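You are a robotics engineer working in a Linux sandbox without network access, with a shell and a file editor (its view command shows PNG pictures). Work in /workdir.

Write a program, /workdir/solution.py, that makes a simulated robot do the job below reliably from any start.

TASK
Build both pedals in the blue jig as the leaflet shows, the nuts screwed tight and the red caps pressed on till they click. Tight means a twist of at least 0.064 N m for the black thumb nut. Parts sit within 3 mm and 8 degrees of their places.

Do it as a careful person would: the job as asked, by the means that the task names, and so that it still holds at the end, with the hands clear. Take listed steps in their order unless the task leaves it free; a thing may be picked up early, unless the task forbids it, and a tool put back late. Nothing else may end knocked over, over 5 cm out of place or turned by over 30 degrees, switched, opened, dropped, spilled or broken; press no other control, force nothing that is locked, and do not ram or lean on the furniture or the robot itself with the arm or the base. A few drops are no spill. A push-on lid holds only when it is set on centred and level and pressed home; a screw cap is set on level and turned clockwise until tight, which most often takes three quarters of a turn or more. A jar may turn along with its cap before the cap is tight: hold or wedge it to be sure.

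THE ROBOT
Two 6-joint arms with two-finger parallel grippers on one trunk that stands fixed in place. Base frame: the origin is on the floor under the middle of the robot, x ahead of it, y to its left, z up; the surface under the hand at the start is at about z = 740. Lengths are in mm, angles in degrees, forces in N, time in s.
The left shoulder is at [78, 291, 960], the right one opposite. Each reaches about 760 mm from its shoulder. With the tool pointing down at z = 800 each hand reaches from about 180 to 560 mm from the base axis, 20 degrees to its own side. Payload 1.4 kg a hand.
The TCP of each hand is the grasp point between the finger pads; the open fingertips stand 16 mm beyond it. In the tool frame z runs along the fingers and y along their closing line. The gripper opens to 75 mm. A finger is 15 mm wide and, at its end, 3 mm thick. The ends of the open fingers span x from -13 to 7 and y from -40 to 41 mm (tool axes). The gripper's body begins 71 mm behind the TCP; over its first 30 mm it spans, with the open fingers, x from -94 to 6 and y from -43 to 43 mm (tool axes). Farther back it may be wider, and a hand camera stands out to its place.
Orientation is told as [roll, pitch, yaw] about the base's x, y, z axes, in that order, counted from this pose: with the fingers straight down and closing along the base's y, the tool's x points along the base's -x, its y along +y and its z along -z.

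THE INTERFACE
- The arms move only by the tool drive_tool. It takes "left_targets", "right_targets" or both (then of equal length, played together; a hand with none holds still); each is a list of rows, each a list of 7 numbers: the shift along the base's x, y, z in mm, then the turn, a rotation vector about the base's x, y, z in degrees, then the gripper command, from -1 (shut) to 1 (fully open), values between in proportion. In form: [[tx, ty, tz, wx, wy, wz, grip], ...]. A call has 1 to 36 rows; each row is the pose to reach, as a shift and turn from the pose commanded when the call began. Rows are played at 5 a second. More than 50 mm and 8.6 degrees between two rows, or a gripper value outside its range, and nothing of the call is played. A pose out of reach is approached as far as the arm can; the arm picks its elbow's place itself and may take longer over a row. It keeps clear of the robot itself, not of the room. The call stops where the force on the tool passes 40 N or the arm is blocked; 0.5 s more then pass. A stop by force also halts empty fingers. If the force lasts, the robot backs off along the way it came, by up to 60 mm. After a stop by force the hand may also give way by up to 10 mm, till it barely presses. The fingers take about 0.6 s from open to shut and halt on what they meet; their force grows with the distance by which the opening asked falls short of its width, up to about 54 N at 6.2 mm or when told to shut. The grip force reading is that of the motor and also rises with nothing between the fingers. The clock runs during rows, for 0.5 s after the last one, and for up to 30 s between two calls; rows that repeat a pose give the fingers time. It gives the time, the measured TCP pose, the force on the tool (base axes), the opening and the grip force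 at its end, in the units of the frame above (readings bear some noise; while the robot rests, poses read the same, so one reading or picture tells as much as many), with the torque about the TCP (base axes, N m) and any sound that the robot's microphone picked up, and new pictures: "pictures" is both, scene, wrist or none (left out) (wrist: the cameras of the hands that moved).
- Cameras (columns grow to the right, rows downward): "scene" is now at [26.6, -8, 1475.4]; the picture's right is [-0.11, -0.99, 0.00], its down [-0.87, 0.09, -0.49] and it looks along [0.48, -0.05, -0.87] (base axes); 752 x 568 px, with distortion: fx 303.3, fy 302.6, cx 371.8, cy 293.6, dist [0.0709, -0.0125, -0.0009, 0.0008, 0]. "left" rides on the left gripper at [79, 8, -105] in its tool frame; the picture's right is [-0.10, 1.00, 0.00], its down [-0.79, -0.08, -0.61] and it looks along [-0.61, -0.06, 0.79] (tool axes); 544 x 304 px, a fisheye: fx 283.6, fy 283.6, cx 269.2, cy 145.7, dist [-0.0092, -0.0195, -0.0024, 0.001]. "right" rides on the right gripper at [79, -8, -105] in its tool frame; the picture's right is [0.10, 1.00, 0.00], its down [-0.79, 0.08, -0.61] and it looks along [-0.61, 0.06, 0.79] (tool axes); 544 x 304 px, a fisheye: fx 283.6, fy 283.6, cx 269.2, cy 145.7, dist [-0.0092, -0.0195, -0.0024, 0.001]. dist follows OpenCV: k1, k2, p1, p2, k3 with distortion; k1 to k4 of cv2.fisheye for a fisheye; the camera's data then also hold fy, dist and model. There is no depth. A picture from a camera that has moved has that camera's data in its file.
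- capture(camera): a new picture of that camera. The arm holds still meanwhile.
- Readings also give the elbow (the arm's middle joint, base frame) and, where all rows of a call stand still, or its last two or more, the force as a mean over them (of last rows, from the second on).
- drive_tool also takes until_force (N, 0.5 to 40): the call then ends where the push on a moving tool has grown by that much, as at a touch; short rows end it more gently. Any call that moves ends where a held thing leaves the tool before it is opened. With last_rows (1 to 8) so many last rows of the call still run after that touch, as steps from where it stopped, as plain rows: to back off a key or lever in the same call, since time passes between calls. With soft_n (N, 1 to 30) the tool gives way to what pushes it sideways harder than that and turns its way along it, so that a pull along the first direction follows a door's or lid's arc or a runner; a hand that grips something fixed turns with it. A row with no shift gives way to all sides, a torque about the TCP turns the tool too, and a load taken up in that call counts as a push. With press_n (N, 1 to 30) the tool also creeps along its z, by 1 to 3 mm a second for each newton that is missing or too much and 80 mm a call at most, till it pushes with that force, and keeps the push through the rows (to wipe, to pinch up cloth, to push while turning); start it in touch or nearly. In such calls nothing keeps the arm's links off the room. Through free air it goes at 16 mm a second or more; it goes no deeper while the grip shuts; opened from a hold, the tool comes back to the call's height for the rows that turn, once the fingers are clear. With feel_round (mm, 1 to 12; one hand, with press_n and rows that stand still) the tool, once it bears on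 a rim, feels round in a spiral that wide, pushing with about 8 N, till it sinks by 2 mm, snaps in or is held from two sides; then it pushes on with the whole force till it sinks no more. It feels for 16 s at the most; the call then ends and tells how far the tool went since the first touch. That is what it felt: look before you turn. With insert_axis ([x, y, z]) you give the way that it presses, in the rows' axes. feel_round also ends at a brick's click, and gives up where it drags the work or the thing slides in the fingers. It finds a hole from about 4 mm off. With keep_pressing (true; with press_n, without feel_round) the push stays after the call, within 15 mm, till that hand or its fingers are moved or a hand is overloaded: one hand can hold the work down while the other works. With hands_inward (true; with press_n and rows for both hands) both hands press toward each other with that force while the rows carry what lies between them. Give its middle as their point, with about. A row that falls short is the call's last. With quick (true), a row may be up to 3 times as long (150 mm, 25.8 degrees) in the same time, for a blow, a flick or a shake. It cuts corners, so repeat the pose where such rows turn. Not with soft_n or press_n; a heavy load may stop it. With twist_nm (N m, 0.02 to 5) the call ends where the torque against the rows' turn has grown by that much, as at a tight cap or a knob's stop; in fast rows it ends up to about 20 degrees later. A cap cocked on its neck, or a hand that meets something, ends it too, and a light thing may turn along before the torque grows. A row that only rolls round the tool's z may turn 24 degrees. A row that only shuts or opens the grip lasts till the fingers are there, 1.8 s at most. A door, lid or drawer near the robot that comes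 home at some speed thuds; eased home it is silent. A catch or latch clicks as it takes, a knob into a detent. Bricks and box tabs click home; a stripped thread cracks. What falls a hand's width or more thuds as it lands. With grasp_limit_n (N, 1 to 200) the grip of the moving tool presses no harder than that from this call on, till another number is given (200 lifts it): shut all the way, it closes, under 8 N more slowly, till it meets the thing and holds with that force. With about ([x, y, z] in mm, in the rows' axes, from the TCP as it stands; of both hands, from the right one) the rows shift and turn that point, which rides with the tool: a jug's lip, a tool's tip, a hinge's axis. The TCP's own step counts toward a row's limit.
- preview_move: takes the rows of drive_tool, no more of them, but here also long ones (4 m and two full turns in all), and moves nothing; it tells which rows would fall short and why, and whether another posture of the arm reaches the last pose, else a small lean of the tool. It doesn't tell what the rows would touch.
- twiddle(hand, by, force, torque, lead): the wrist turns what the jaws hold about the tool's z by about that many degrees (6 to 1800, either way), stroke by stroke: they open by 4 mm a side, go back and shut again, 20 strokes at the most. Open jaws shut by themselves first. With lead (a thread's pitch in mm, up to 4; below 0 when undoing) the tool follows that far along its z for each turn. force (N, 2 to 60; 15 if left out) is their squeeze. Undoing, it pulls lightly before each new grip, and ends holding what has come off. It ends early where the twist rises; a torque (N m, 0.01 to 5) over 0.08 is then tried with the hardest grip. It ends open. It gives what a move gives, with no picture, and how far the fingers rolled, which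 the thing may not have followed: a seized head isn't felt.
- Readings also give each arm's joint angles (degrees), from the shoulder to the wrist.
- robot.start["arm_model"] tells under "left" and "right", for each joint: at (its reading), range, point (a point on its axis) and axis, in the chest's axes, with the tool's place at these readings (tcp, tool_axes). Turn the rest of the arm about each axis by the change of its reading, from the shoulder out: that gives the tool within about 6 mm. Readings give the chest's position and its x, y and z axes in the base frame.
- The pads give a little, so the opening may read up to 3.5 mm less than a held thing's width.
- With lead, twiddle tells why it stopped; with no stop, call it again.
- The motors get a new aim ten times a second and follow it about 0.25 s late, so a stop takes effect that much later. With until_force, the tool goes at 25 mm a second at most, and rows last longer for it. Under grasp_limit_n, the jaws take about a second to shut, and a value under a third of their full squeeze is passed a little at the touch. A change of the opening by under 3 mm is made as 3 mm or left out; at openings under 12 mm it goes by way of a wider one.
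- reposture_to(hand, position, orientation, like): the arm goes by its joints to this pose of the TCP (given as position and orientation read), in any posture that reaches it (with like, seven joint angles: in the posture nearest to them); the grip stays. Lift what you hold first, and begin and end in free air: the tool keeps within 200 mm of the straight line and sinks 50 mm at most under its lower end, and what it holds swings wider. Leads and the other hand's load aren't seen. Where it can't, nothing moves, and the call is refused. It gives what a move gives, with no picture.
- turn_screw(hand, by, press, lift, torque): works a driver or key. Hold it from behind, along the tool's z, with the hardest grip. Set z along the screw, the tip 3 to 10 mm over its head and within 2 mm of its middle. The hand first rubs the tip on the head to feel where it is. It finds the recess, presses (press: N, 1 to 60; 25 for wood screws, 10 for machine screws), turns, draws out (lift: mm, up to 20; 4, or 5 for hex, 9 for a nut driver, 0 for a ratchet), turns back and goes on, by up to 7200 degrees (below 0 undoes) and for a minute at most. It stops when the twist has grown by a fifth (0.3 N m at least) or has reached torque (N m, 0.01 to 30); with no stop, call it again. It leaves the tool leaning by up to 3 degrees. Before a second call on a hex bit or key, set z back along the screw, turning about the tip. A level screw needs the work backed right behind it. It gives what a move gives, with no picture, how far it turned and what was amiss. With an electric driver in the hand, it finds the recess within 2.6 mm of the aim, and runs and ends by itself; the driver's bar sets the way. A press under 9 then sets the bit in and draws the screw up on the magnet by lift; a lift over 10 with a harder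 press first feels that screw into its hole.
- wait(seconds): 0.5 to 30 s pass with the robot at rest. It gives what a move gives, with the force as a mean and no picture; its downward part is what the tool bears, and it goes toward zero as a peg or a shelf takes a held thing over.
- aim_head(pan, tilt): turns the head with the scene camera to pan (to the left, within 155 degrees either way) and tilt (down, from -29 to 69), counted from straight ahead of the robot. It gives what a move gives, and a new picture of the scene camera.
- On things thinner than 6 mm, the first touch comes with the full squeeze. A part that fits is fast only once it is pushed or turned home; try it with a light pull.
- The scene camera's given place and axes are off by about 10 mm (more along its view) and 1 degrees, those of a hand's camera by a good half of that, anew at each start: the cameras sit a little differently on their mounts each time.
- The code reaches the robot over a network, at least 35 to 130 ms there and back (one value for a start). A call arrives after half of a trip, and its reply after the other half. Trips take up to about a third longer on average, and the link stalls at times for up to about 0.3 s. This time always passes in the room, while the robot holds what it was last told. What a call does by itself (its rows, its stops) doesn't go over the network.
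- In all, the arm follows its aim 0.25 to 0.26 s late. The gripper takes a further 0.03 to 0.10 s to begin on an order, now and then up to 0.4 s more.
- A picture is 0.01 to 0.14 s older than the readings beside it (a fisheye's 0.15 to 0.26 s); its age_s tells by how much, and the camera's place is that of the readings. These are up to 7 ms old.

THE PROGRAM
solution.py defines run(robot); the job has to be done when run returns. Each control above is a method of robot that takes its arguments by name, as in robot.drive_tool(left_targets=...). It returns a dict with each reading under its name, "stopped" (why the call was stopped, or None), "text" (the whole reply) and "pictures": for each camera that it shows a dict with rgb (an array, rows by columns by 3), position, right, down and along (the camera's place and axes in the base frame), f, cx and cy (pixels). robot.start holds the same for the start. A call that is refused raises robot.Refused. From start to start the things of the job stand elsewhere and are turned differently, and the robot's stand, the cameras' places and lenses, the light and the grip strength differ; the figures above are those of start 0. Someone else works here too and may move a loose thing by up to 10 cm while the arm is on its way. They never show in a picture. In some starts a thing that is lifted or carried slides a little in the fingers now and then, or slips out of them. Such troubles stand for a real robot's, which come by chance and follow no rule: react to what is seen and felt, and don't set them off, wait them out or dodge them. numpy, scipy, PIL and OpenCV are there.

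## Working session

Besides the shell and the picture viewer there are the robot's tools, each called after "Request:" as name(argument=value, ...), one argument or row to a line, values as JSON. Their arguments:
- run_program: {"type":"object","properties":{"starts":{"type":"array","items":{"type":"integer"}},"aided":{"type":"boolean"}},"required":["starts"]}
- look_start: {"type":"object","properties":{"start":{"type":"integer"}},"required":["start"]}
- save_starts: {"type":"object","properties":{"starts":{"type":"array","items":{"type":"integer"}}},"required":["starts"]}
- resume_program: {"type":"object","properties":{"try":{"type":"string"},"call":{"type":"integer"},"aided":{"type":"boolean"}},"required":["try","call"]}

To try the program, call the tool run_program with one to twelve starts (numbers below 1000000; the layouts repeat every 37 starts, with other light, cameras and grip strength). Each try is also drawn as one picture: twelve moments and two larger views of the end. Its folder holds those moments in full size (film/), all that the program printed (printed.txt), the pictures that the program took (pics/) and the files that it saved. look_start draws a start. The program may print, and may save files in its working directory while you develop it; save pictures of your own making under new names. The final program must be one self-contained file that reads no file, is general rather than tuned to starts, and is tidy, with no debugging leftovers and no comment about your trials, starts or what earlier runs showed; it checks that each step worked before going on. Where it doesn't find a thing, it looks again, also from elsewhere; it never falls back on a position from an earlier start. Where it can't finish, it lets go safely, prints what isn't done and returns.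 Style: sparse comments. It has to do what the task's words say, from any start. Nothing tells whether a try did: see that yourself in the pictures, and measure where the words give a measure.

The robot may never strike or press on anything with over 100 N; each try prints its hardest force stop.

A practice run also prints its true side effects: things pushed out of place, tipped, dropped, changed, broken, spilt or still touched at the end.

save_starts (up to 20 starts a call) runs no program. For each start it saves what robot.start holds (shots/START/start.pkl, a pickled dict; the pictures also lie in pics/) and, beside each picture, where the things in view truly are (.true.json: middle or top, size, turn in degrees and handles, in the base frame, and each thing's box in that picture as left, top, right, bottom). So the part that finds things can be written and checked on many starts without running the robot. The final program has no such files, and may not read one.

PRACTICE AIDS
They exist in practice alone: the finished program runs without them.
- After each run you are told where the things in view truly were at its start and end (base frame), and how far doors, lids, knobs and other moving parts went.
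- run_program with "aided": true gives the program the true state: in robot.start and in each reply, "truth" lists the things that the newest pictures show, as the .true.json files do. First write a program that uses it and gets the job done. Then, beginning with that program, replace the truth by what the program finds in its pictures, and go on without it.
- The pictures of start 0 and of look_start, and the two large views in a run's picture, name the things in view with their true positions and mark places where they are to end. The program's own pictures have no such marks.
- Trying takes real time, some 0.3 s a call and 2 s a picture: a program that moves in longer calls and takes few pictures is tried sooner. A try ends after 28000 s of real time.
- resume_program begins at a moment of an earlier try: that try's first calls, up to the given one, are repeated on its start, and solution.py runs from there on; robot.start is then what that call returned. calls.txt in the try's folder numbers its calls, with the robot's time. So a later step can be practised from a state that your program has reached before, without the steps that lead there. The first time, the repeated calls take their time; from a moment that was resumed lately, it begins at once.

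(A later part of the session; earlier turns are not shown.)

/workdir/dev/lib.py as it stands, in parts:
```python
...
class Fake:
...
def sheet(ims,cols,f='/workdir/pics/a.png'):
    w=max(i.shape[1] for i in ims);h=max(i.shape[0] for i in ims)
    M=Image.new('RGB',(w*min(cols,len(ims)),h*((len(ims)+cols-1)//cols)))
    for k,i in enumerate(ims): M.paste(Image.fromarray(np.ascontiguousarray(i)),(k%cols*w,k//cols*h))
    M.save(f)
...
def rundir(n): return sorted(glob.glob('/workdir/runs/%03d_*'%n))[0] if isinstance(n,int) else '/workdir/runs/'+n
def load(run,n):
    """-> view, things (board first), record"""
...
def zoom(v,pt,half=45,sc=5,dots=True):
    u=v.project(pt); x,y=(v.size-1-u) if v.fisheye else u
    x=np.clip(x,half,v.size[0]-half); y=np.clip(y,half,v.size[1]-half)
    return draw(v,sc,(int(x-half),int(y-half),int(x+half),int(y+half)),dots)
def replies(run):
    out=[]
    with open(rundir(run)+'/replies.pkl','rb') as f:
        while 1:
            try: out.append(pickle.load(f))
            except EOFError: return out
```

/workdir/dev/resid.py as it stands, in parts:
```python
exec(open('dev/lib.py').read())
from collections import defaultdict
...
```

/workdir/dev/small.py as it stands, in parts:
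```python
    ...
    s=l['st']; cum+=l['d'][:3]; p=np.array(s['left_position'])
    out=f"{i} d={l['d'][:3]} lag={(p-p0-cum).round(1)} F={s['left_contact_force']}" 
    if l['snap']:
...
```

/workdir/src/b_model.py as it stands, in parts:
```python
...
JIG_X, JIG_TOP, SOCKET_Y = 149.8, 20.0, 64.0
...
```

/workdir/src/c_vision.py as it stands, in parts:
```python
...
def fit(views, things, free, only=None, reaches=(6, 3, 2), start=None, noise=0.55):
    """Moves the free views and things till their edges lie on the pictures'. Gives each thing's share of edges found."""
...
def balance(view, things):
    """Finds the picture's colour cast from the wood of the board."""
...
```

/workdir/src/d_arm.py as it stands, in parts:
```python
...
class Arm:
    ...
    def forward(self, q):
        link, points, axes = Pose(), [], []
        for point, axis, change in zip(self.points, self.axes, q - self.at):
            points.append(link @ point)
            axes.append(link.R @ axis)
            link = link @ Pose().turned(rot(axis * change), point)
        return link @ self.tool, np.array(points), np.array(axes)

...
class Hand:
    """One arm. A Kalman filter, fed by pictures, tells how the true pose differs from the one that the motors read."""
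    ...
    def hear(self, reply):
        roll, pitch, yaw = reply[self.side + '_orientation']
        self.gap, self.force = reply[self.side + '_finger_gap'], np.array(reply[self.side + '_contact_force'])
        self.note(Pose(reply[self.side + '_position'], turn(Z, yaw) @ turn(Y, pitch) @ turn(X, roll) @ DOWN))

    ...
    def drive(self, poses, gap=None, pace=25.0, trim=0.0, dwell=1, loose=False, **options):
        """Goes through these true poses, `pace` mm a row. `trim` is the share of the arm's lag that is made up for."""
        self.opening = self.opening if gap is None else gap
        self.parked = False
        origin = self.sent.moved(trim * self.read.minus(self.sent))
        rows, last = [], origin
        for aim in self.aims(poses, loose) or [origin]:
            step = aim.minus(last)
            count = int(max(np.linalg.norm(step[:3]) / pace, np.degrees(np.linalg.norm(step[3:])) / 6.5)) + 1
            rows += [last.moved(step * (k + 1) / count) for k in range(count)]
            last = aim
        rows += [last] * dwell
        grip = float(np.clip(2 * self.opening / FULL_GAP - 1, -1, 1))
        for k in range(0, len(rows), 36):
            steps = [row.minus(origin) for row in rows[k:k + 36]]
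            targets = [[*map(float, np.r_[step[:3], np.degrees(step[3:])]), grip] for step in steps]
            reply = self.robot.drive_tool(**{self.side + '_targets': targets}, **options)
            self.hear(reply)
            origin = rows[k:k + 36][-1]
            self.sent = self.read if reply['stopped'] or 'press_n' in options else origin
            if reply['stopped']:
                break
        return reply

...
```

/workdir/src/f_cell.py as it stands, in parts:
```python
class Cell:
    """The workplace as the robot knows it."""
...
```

View /workdir/pics/a.png

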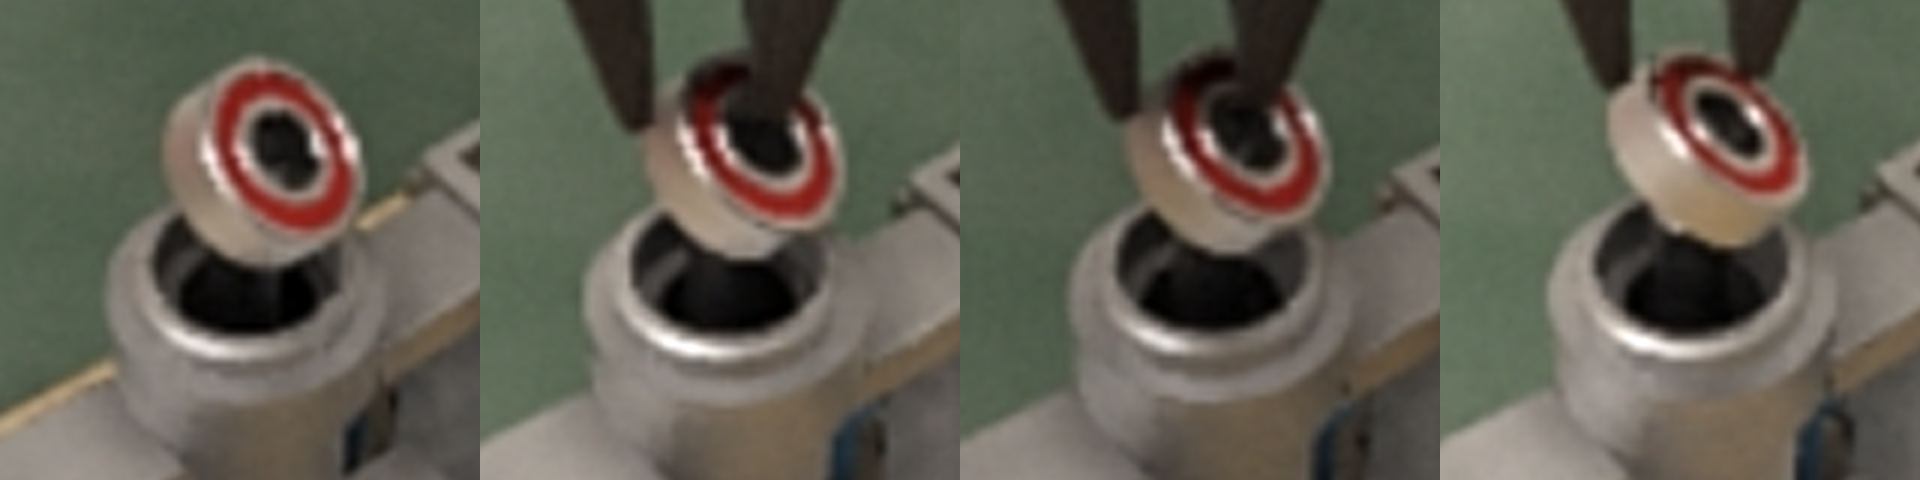

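```bash
cd /workdir; cat > t1.py <<'E'
exec(open('dev/lib.py').read())
ims=[]
for run,n in ((13,104),(10,92),(10,99),(10,77)):
    v,T,r=load(run,n); balance(v,T); fit([v],T,[],reaches=(2,))
    ims+= [zoom(v,np.array((JIG_X,64 if run==13 else -64,110)),40,6,0)]
sheet(ims,4)
a=Hand(Cell(Fake(0)),'left').arm
D=pickle.load(open(rundir('012_start0')+'/data.pkl','rb')); Rp={n:r for n,_,_,r in replies('012_start0')}
def tau(q,r):
    tool,points,axes=a.forward(q); J=np.vstack([np.cross(axes,tool.p-points).T/1000,axes.T])
    return J.T@np.r_[r['left_contact_force'],r['left_moment']]
A=np.array([np.degrees(d[3]-d[2]) for d in D]); B=np.array([tau(d[3],Rp[d[8]-1]) for d in D])
for j in range(6): print(j,np.polyfit(A[:,j],B[:,j],1),np.corrcoef(A[:,j],B[:,j])[0,1],B[:,j].std())
for n,name,k,r in replies(13):
    if name=='drive_tool':
        h=Hand(Cell(Fake(0)),'left'); h.hear(r); print(n,np.degrees(h.q),tau(h.q,r),k.get('left_targets',[[0]])[-1][:3] and np.array(k.get('left_targets',[[0]])[-1][:3]))
E
OMP_NUM_THREADS=1 python3 t1.py
```

```text
0 [ 0.12 -0.01] 0.03233814491624567 0.2378496149474777
1 [ 0.4 -0.1] 0.1227483356426976 0.5111542489404365
2 [-0.36 -0.02] -0.1551284104523085 0.7703465610498951
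3 [0.3  0.02] 0.12161283590056537 0.5834374945302654
4 [-0.07  0.01] -0.10630644062277021 0.08743648304818956
5 [ 0.05 -0.  ] 0.22345003653301962 0.0374948718483246
243 [-40.3   -5.91 108.01  66.43  88.29 -23.17] [ 0.    0.05 -0.19 -0.25 -0.02 -0.  ] [0]
244 [32.49 47.49 53.2  59.56 91.65 -1.26] [-0.05  0.56  1.17  1.05  0.03 -0.02] [ 246.45 -438.92  -78.32]
246 [32.79 46.65 57.26 57.46 91.86 -0.7 ] [-0.48 -0.16 -0.87 -0.9   0.13 -0.06] [-6.88  0.05 -8.74]
248 [32.97 46.6  57.21 57.36 92.05 -0.73] [-0.02 -0.02 -0.48 -0.53 -0.01 -0.01] [-0.24 -1.82  0.45]
250 [33.06 46.76 56.68 57.43 92.05 -0.72] [-0.59  0.93  1.39  1.07  0.18 -0.05] [ 0.21 -0.78  0.08]
252 [32.99 46.44 58.77 54.66 92.14 -0.7 ] [-0.8  -4.69 -3.44 -1.05  0.19 -0.03] [  0.52   0.68 -11.32]
253 [32.94 46.25 59.34 53.87 92.16 -0.65] [-0.24 -5.69 -3.85 -0.91  0.05 -0.01] [-0.13  0.21 -4.01]
254 [32.98 46.03 59.93 53.21 92.13 -0.7 ] [-0.42 -7.72 -4.9  -0.89  0.09 -0.01] [-0.01  0.12 -2.99]
255 [32.93 45.76 60.61 52.39 92.21 -0.75] [ 0.02 -9.56 -5.79 -0.78 -0.01 -0.05] [-0.    0.1  -2.99]
256 [32.94 46.79 56.55 57.42 92.14 -0.75] [ 0.12  0.64  1.25  1.03 -0.03  0.01] [-0.01  0.35 23.01]
```

View /workdir/pics/a.png

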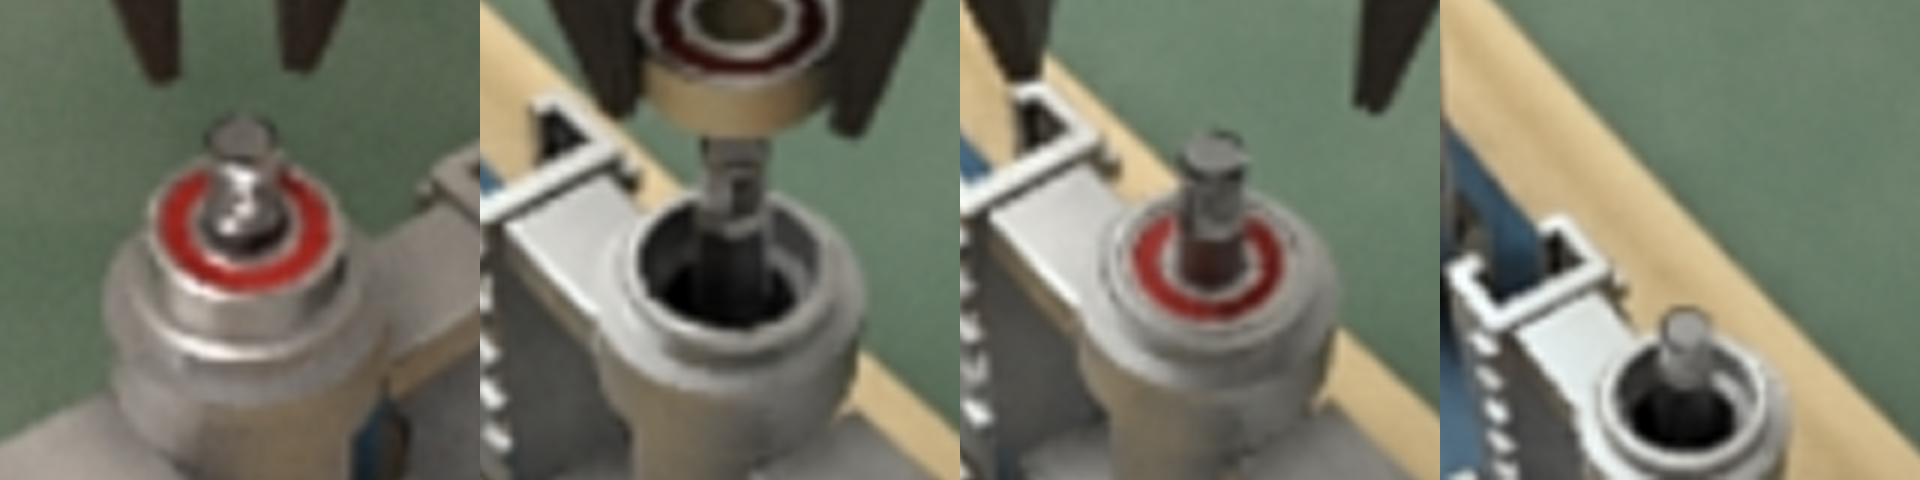

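```bash
cd /workdir && ls -la . src dev bak && wc -l src/*.py dev/*.py && cat mk.sh && cat src/a_geometry.py src/b_model.py
```

```text
.:
total 224
drwxr-xr-x 10 agent agent   4096 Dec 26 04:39 .
drwxr-xr-x 22 root  root    4096 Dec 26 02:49 ..
drwxr-xr-x  2 agent agent   4096 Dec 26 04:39 __pycache__
drwxr-xr-x  2 agent agent   4096 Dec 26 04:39 bak
drwxr-xr-x  2 agent agent   4096 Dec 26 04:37 dev
-rwxr-xr-x  1 agent agent    464 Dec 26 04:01 mk.sh
-rw-r--r--  1 agent agent    983 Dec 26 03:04 mont.py
drwxr-xr-x  2 agent agent   4096 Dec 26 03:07 pics
drwxr-xr-x 22 agent agent   4096 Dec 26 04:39 runs
drwxr-xr-x 39 agent agent   4096 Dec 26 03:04 shots
-rw-r--r--  1 agent agent 136000 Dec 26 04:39 solution.py
drwxr-xr-x  2 agent agent   4096 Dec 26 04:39 src
drwxr-xr-x  3 agent agent   4096 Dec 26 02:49 start0
-rw-r--r--  1 agent agent    853 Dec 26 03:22 sv.py
-rw-r--r--  1 agent agent    970 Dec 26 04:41 t1.py
-rw-r--r--  1 agent agent    560 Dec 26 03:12 t2.py
-rw-r--r--  1 agent agent    816 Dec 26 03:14 t3.py
-rw-r--r--  1 agent agent    647 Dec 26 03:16 t4.py
-rw-r--r--  1 agent agent   1358 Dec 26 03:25 t5.py
-rw-r--r--  1 agent agent    612 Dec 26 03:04 tab.py
-rw-r--r--  1 agent agent    680 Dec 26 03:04 tab2.py
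-rw-r--r--  1 agent agent    673 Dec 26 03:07 v.py

bak:
total 60
drwxr-xr-x  2 agent agent  4096 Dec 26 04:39 .
drwxr-xr-x 10 agent agent  4096 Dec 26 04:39 ..
-rw-r--r--  1 agent agent 49192 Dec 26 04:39 0439.tgz

dev:
total 108
drwxr-xr-x  2 agent agent  4096 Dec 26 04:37 .
drwxr-xr-x 10 agent agent  4096 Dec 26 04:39 ..
-rw-r--r--  1 agent agent  1419 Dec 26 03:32 D.pkl
-rw-r--r--  1 agent agent  3012 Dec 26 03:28 ba.py
-rw-r--r--  1 agent agent  1605 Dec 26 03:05 base.py
-rw-r--r--  1 agent agent  1430 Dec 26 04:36 colstat.py
-rw-r--r--  1 agent agent  3631 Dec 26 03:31 dims.py
-rw-r--r--  1 agent agent  1733 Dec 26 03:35 errm.py
-rw-r--r--  1 agent agent  5513 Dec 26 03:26 fingerba.py
-rw-r--r--  1 agent agent  3305 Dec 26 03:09 geo.py
-rw-r--r--  1 agent agent  3557 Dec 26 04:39 hooks.py
-rw-r--r--  1 agent agent   250 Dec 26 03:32 lens.pkl
-rw-r--r--  1 agent agent  2663 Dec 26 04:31 lib.py
-rw-r--r--  1 agent agent  4858 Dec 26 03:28 model0.py
-rw-r--r--  1 agent agent  6349 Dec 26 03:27 mounts.pkl
-rw-r--r--  1 agent agent 12413 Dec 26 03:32 poses.pkl
-rw-r--r--  1 agent agent   878 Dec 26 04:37 resid.py
-rw-r--r--  1 agent agent  1100 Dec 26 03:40 small.py
-rw-r--r--  1 agent agent  4040 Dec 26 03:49 x1.py
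-rw-r--r--  1 agent agent   812 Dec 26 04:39 x2.py
-rw-r--r--  1 agent agent  2577 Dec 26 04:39 x3.py

src:
total 80
drwxr-xr-x  2 agent agent  4096 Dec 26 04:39 .
drwxr-xr-x 10 agent agent  4096 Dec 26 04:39 ..
-rw-r--r--  1 agent agent  9545 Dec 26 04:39 a_geometry.py
-rw-r--r--  1 agent agent  5948 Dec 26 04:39 b_model.py
-rw-r--r--  1 agent agent 15603 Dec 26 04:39 c_vision.py
-rw-r--r--  1 agent agent 10164 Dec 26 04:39 d_arm.py
-rw-r--r--  1 agent agent 10650 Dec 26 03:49 e_plan.py
-rw-r--r--  1 agent agent  3887 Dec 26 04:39 f_cell.py
-rw-r--r--  1 agent agent  4303 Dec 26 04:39 g_work.py
   241 src/a_geometry.py
   117 src/b_model.py
   309 src/c_vision.py
   210 src/d_arm.py
   210 src/e_plan.py
    77 src/f_cell.py
    98 src/g_work.py
    52 dev/ba.py
    29 dev/base.py
    25 dev/colstat.py
    53 dev/dims.py
    27 dev/errm.py
    93 dev/fingerba.py
    65 dev/geo.py
    58 dev/hooks.py
    48 dev/lib.py
    75 dev/model0.py
    18 dev/resid.py
    16 dev/small.py
    65 dev/x1.py
    14 dev/x2.py
    40 dev/x3.py
  1940 total
#!/bin/bash
# mk.sh [dev|final] [main file] [state file]
cd /workdir
if [ "$1" = final ]; then cat src/[a-z]_*.py | grep -v '#DEV' > solution.py
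else cat src/[a-y]_*.py dev/hooks.py ${2:-src/z_run.py} > solution.py
 if [ -n "$3" ]; then python3 -c "import zlib,base64,sys; print('STATE=%r'%base64.b64encode(zlib.compress(open('$3','rb').read())))" >> solution.py; else echo "STATE=None" >> solution.py; fi
fi
python3 -m py_compile solution.py && wc -l solution.py
import itertools

import cv2
import numpy as np
from scipy.spatial import ConvexHull

X, Y, Z = np.eye(3)


def unit(v):
    return v / (np.linalg.norm(v, axis=-1, keepdims=True) + 1e-12)


def rot(w):
    return cv2.Rodrigues(np.asarray(w, float))[0]


def rotvec(R):
    w = np.array([R[2, 1] - R[1, 2], R[0, 2] - R[2, 0], R[1, 0] - R[0, 1]]) / 2
    s, c = np.linalg.norm(w), (np.trace(R) - 1) / 2
    if c < -0.99:
        return cv2.Rodrigues(np.ascontiguousarray(R))[0].ravel()
    return w if s < 1e-9 else w * np.arctan2(s, c) / s


def turn(axis, degrees):
    return rot(np.asarray(axis, float) * np.radians(degrees))


def angle(a, b):
    return float(np.degrees(np.arccos(np.clip(unit(a) @ unit(b), -1, 1))))


def wrap(degrees, period=360):
    return (degrees + period / 2) % period - period / 2


def swing(a, b):
    """The shortest rotation that takes direction a to direction b."""
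    return turn(unit(np.cross(a, b)), angle(a, b))


def square(R):
    u, _, v = np.linalg.svd(R)
    return u @ v


def spread(shift, degrees):
    """Covariance of a pose from standard deviations in mm and degrees."""
    return np.diag(np.r_[np.broadcast_to(shift, 3), np.radians(np.broadcast_to(degrees, 3))] ** 2)


def lever(r):
    """Maps a small motion (shift, turn) about one point to that about a point r away."""
    A = np.eye(6)
    A[:3, 3:] = [[0, r[2], -r[1]], [-r[2], 0, r[0]], [r[1], -r[0], 0]]
    return A


def hinged(r, shift, degrees):
    """Covariance of a pose that turns about a point r away from its origin."""
    return lever(-r) @ spread(shift, degrees) @ lever(-r).T


def both(R):
    return np.kron(np.eye(2), R)


class Pose:
    def __init__(self, p=(0, 0, 0), R=None):
        self.p = np.array(p, float)
        self.R = np.eye(3) if R is None else R

    def __matmul__(self, other):
        if isinstance(other, Pose):
            return Pose(self.p + self.R @ other.p, self.R @ other.R)
        return np.asarray(other, float) @ self.R.T + self.p

    def inv(self):
        return Pose(-self.p @ self.R, self.R.T)

    def local(self, points):
        return (points - self.p) @ self.R

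    def moved(self, x):
        return Pose(self.p + x[:3], rot(x[3:]) @ self.R)

    def shifted(self, d):
        return Pose(self.p + d, self.R)

    def turned(self, R, about):
        return Pose(about + R @ (self.p - about), R @ self.R)

    def minus(self, other):
        return np.r_[self.p - other.p, rotvec(self.R @ other.R.T)]

    @property
    def axis(self):
        return self.R[:, 2]

    @property
    def yaw(self):
        return float(np.degrees(np.arctan2(self.R[1, 0] - self.R[0, 1], self.R[0, 0] + self.R[1, 1])))


class Block:
    """A convex solid, given by its corners."""

    def __init__(self, corners, stuff, seen=True):
        self.corners = np.array(corners, float)
        self.stuff, self.seen = stuff, seen
        hull = ConvexHull(self.corners)
        eq = hull.equations
        self.planes = eq[np.unique(np.round(eq, 4) + 0.0, axis=0, return_index=True)[1]]
        edges = {}
        for i, (face, around) in enumerate(zip(hull.simplices, hull.neighbors)):
            for k, j in enumerate(around):
                if eq[i, :3] @ eq[j, :3] < 0.9999:
                    edges[tuple(sorted(np.delete(face, k)))] = (eq[i], eq[j])
        order = sorted(edges)
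        self.ends = self.corners[np.array(order)]
        self.sides = np.array([edges[e] for e in order])
        self.centre = (self.corners.min(0) + self.corners.max(0)) / 2
        self.radius = np.linalg.norm(self.corners - self.centre, axis=1).max()
        self.outlines = {}

    def outline(self, eye, step):
        if step not in self.outlines:
            span = self.ends[:, 1] - self.ends[:, 0]
            count = np.maximum(1, np.linalg.norm(span, axis=1) / step + 0.13).astype(int)
            edge = np.repeat(np.arange(len(count)), count)
            t = np.concatenate([(np.arange(n) + 0.5) / n for n in count])
            self.outlines[step] = self.ends[edge, 0] + span[edge] * t[:, None], unit(span)[edge], edge
        points, tangents, edge = self.outlines[step]
        return points, tangents, ((self.sides @ np.r_[eye, 1]).max(1) > 0)[edge]

    def cast(self, eye, rays):
        slope = rays @ self.planes[:, :3].T
        slope[np.abs(slope) < 1e-12] = 1e-12
        t = -(self.planes @ np.r_[eye, 1]) / slope
        entry = np.where(slope < 0, t, -np.inf)
        face, near = entry.argmax(1), entry.max(1)
        near[(near > np.where(slope > 0, t, np.inf).min(1)) | (near < 0)] = np.inf
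        return near, self.planes[face, :3], np.full(len(rays), self.stuff)

    def distance(self, points):
        out = points @ self.planes[:, :3].T + self.planes[:, 3]
        if len(self.planes) == 6:
            return np.where(out.max(1) > 0, np.linalg.norm(np.maximum(out, 0), axis=1), out.max(1))
        return out.max(1)

    def skin(self, step):
        return self.outline(self.centre, step)[0]


def box(x, y, z, stuff, seen=True):
    return Block([(a, b, c) for a in x for b in y for c in z], stuff, seen)


def prism(polygon, z, stuff):
    return Block([(a, b, c) for a, b in polygon for c in z], stuff)


def hexagon(flats, x=0.0, y=0.0):
    a = np.radians(np.arange(30, 390, 60))
    return np.c_[np.cos(a), np.sin(a)] * flats / np.sqrt(3) + (x, y)


class Turned:
    """A solid of revolution about z. Its profile runs (r, z[, stuff]) from the bottom outward, up and back in."""

    def __init__(self, profile, stuff, at=(0, 0), seen=True):
        self.at = np.array([at[0], at[1], 0.0])
        self.seen = seen
        self.stuffs = np.array([p[2] if len(p) > 2 else stuff for p in profile[:-1]])
        self.profile = np.array([p[:2] for p in profile], float)
        (self.r0, self.z0), (self.r1, self.z1) = self.profile[:-1].T, self.profile[1:].T
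        self.normal = unit(np.c_[self.z1 - self.z0, self.r0 - self.r1])
        self.flat = np.abs(self.z1 - self.z0) < 1e-9
        self.slope = (self.r1 - self.r0) / np.where(self.flat, 1, self.z1 - self.z0)
        self.low, self.high = self.profile[:, 1].min(), self.profile[:, 1].max()
        self.width = self.profile[:, 0].max()
        self.centre = self.at + Z * (self.low + self.high) / 2
        self.radius = np.hypot(self.width, (self.high - self.low) / 2)
        self.outlines = {}

    def outline(self, eye, step):
        if step not in self.outlines:
            rims = self.profile[:-1] if (self.profile[0] == self.profile[-1]).all() else self.profile
            points, tangents = [], []
            for r, z in rims[rims[:, 0] > 0]:
                a = np.linspace(0, 2 * np.pi, 4 * max(2, int(1.6 * r / step + 0.37)), endpoint=False)
                points.append(np.c_[r * np.cos(a), r * np.sin(a), 0 * a + z])
                tangents.append(np.c_[-np.sin(a), np.cos(a), 0 * a])
            count = np.where(self.flat | (self.z1 < self.z0), 0, (self.z1 - self.z0) / step + 0.63).astype(int)
            k = np.repeat(np.arange(len(count)), count)
            t = np.concatenate([(np.arange(n) + 0.5) / max(n, 1) for n in count])
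            self.outlines[step] = np.vstack(points), np.vstack(tangents), k, t
        points, tangents, k, t = self.outlines[step]
        e = eye - self.at
        z = self.z0[k] + t * (self.z1 - self.z0)[k]
        r = self.r0[k] + t * (self.r1 - self.r0)[k]
        c = (r + self.slope[k] * (e[2] - z)) / (np.hypot(e[0], e[1]) + 1e-9)
        half = np.arccos(np.clip(c, -1, 1))
        a = np.arctan2(e[1], e[0]) + np.r_[half, -half]
        r, z, s = np.tile(r, 2), np.tile(z, 2), np.tile(self.slope[k], 2)
        valid = np.r_[np.ones(len(points), bool), np.tile(np.abs(c) < 1, 2)]
        points = np.vstack([points, np.c_[r * np.cos(a), r * np.sin(a), z]])
        tangents = np.vstack([tangents, unit(np.c_[s * np.cos(a), s * np.sin(a), 1 + 0 * a])])
        return points + self.at, tangents, valid

    def cast(self, eye, rays):
        e = eye - self.at
        dx, dy, dz = rays.T[:, :, None]
        r_eye = self.r0 + self.slope * (e[2] - self.z0)
        a = dx * dx + dy * dy - (self.slope * dz) ** 2 + 1e-12
        b = e[0] * dx + e[1] * dy - r_eye * self.slope * dz
        disc = b * b - a * (e[0] ** 2 + e[1] ** 2 - r_eye ** 2)
        t = (-b - np.sign(self.z1 - self.z0) * np.sqrt(np.maximum(disc, 0))) / a
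        t = np.where(self.flat, (self.z0 - e[2]) / (dz + 1e-12), t)
        x, y, z = e[0] + t * dx, e[1] + t * dy, e[2] + t * dz
        r = np.hypot(x, y)
        inside = np.where(self.flat, (r - self.r0) * (r - self.r1) <= 0,
                          (disc > 0) & ((z - self.z0) * (z - self.z1) <= 0))
        t = np.where(inside & (t > 0), t, np.inf)
        k, i = t.argmin(1), np.arange(len(rays))
        radial = self.normal[k, 0] / (r[i, k] + 1e-9)
        return t[i, k], np.c_[x[i, k] * radial, y[i, k] * radial, self.normal[k, 1]], self.stuffs[k]

    def distance(self, points):
        q = points - self.at
        r, z = np.hypot(q[:, 0], q[:, 1])[:, None], q[:, 2:]
        dr, dz = self.r1 - self.r0, self.z1 - self.z0
        t = np.clip(((r - self.r0) * dr + (z - self.z0) * dz) / (dr * dr + dz * dz), 0, 1)
        gap = np.hypot(r - self.r0 - t * dr, z - self.z0 - t * dz).min(1)
        crossed = ((self.z0 > z) != (self.z1 > z)) & (self.r0 + self.slope * (z - self.z0) > r)
        return np.where(crossed.sum(1) % 2 == 1, -gap, gap)

    def skin(self, step):
        sides = [self.outline(self.centre + 1e4 * d, step) for d in (X, Y)]
        return np.vstack([p[ok] for p, _, ok in sides])


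# Shapes, in mm. The board's frame starts on its top, in the middle of the row of rings; x points to the jig.
(OTHER, WOOD, MAT, BLUE, SOCKET, WHITE, STAND, GREEN, BRASS, STEEL, MIRROR, ALLOY, DARK, RED, AMBER, BLACK, ROSE,
 FINGER) = range(18)
COLOURS = np.array([  # lit from above, and on an upright face
    [(120, 120, 120), (120, 120, 120)],
    [(195, 165, 118), (95, 78, 48)],
    [(102, 120, 95), (102, 120, 95)],
    [(58, 95, 118), (50, 64, 66)],
    [(12, 25, 33), (12, 25, 33)],
    [(225, 218, 195), (135, 126, 110)],
    [(140, 108, 68), (58, 39, 19)],
    [(36, 105, 52), (22, 62, 32)],
    [(190, 145, 45), (125, 82, 17)],
    [(135, 128, 115), (112, 96, 72)],
    [(95, 92, 86), (72, 66, 56)],
    [(150, 145, 132), (108, 98, 80)],
    [(35, 32, 28), (35, 32, 28)],
    [(220, 55, 45), (160, 32, 24)],
    [(255, 175, 90), (180, 95, 28)],
    [(72, 67, 58), (26, 21, 15)],
    [(170, 45, 45), (170, 45, 45)],
    [(45, 42, 38), (38, 34, 29)]], float)

TABLE_HEIGHT = 740.0
THICKNESS = 12.0
BOARD_X, BOARD_Y = (-41.7, 216.5), (-314.0, 314.0)
JIG_X, JIG_TOP, SOCKET_Y = 149.8, 20.0, 64.0
STAND_TOP = 10.0
RINGS = {  # place in the row, radius, bore, height, radius of its stand
    'large bearing': (45, 10.6, 6.0, 7.0, 9.0),
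    'bush': (100, 6.5, 3.7, 8.0, 5.6),
    'seal': (155, 11.5, 6.1, 4.0, 9.5),
    'small bearing': (210, 8.5, 3.65, 6.0, 7.0),
    'nut': (265, 8.1, 3.55, 11.0, 6.5)}
CHANNEL_Y = 36.9
POST = [(10.75, JIG_TOP), (16.9, JIG_TOP), (16.9, 42), (13.3, 42), (10.75, 37)]


def pillar(radius, top, at):
    return Turned([(0, 0), (radius, 0), (radius, top), (0, top)], STAND, at)


def board_solids():
    outline = [(JIG_X + a * (31.7 - u), b * (124.7 - v)) for a in (1, -1) for b in (1, -1) for u, v in ((0, 3), (3, 0))]
    solids = [box(BOARD_X, BOARD_Y, (-THICKNESS, 0), WOOD), box((-90, 370), (-365, 365), (-22, -11.2), MAT, False),
              prism(outline, (0, JIG_TOP), BLUE)]
    for s in (1, -1):
        solids.append(prism(hexagon(17.4, JIG_X, s * SOCKET_Y), (JIG_TOP - 0.3, JIG_TOP + 0.02), SOCKET))
        solids += [Block([(JIG_X + a * x, s * SOCKET_Y + b * y, z) for x, z in POST for y in (32, 42)], WHITE)
                   for a in (1, -1) for b in (1, -1)]
        solids += [pillar(ring[4], STAND_TOP, (0, s * ring[0])) for ring in RINGS.values()]
        solids += [box((76.5, 99.5), (s * y - 8, s * y + 8), (0, 18.2), STAND) for y in (165, 220)]
        solids.append(pillar(13.9, 12.9, (102.9, s * 280)))
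        solids.append(Turned([(0, 0), (12.8, 0), (12.8, 4), (9.7, 4), (9.7, 9.2), (0, 9.2)], STAND, (179.7, s * 214.8)))
    return solids


def ring_solids(kind, stuff, face=None):
    _, r, bore, h, _ = RINGS[kind]
    top = [(r - 1.3, h, face), (bore + 1.3, h)] if face else []
    return [Turned([(bore, 0), (r, 0), (r, h), *top, (bore, h), (bore, 0)], stuff)]


def body_solids():
    solids = [Turned([(10.8, 0), (12.9, 0), (12.9, 9.1), (10.1, 11.7), (10.1, 62.1), (12.9, 64.3), (12.9, 76), (10.4, 76),
                      (10.4, 80), (8.65, 80, DARK), (8.65, 74, DARK), (6.6, 74, DARK), (6.6, 7), (10.8, 7), (10.8, 0)], ALLOY)]
    for s in (1, -1):
        solids += [box((-6.55, 6.55), (s * 10, s * 30.1), z, ALLOY) for z in ((6.8, 12.5), (57.1, 63.1))]
        solids.append(box((-9.65, 9.65), (s * 30.1, s * 33.1), (4, 65.8), ALLOY))
        for a in (1, -1):
            solids.append(box((a * 7.3, a * 9.65), (s * 33.1, s * 40.7), (4, 65.8), ALLOY))
            solids.append(box((a * 5.1, a * 9.65), (s * 40.7, s * 43.15), (4, 65.8), ALLOY))
    return solids + [box((-7.3, 7.3), (s * 33.1, s * 40.7), (6, 65.7), DARK, False) for s in (1, -1)]


SHAPES = {
    'spindle': [prism(hexagon(17.1), (11.3, 20), MIRROR),
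                Turned([(0, 0), (6.5, 0), (6.5, 11.3), (0, 11.3)], MIRROR),
                Turned([(0, 20), (5.85, 20), (5.85, 32), (5, 34), (3.5, 94), (3.5, 111), (3, 111), (3, 120), (0, 120)], MIRROR)],
    'seal': ring_solids('seal', GREEN),
    'large bearing': ring_solids('large bearing', STEEL, DARK),
    'body': body_solids(),
    'small bearing': ring_solids('small bearing', STEEL, ROSE),
    'bush': ring_solids('bush', BRASS),
    'nut': ring_solids('nut', BLACK),
    'cap': [Turned([(0, 26), (10.8, 26), (10.8, 0), (13, 0), (13, 23), (10.5, 28), (0, 28)], RED)],
    'reflector': [box((-6.85, 6.85), (-3.3, 3.3), (0, 59.7), AMBER)]}

HOMES = ([(kind, (0, s * ring[0], STAND_TOP)) for kind, ring in RINGS.items() for s in (1, -1)]
         + [('reflector', (88, s * y, 0)) for y in (165, 220) for s in (1, -1)]
         + [('spindle', (102.9, s * 280, 2)) for s in (1, -1)])


def finger_blocks(gap, slack=0.0):
    tip = [(6.3, 0, 14), (6.3, 2.8, 14), (-5.7, -0.15, 14), (-5.7, 2.5, 14)]
    middle = [(6.4, 0, -13.2), (6.4, 7.55, -13.2), (-29.4, 0.6, -13.2), (-29.4, 2.5 + 4 * slack, -13.2)]
    root = [(6.6, 0, -45.2), (6.6, 20.7, -45.2), (-58.9, 2.9, -45.2), (-58.9, 4.5 + 14 * slack, -45.2)]
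    blocks = []
    for s in (1, -1):
        blocks += [Block((np.array(corners) + Y * gap / 2) * (1, s, 1), FINGER) for corners in (tip + middle, middle + root)]
        blocks.append(box((-90, 6.6 + slack), (s * gap / 2, s * (gap / 2 + 24 + slack)), (-61 - 9 * slack, -45.2), FINGER, False))
    return blocks


def finger_solids(gap):
    return finger_blocks(gap) + [box((-94, 6.5), (gap / 2 - 36, gap / 2 + 23), (-69, -57), FINGER, False),
                                 box((-94, 4), (-43, 43), (-101, -70), FINGER, False)]


def hand_solids(gap, lens):
    """The room that a hand takes, in its tool frame."""
    camera = [lens @ (x, y, z) for x in (-16, 16) for y in (-15, 15) for z in (-26, 4)]
    bar = [np.add(end, (0, y, z)) for end in ((0, 0, -110), lens @ (0, 0, -12)) for y in (-9, 9) for z in (-9, 9)]
    return finger_blocks(gap, 1) + [box((-95, 8), (-44, 44), (-101, -56), FINGER), box((-90, 0), (-45, 45), (-270, -101), FINGER),
                                    Block(camera, FINGER), Block(bar, FINGER)]
```

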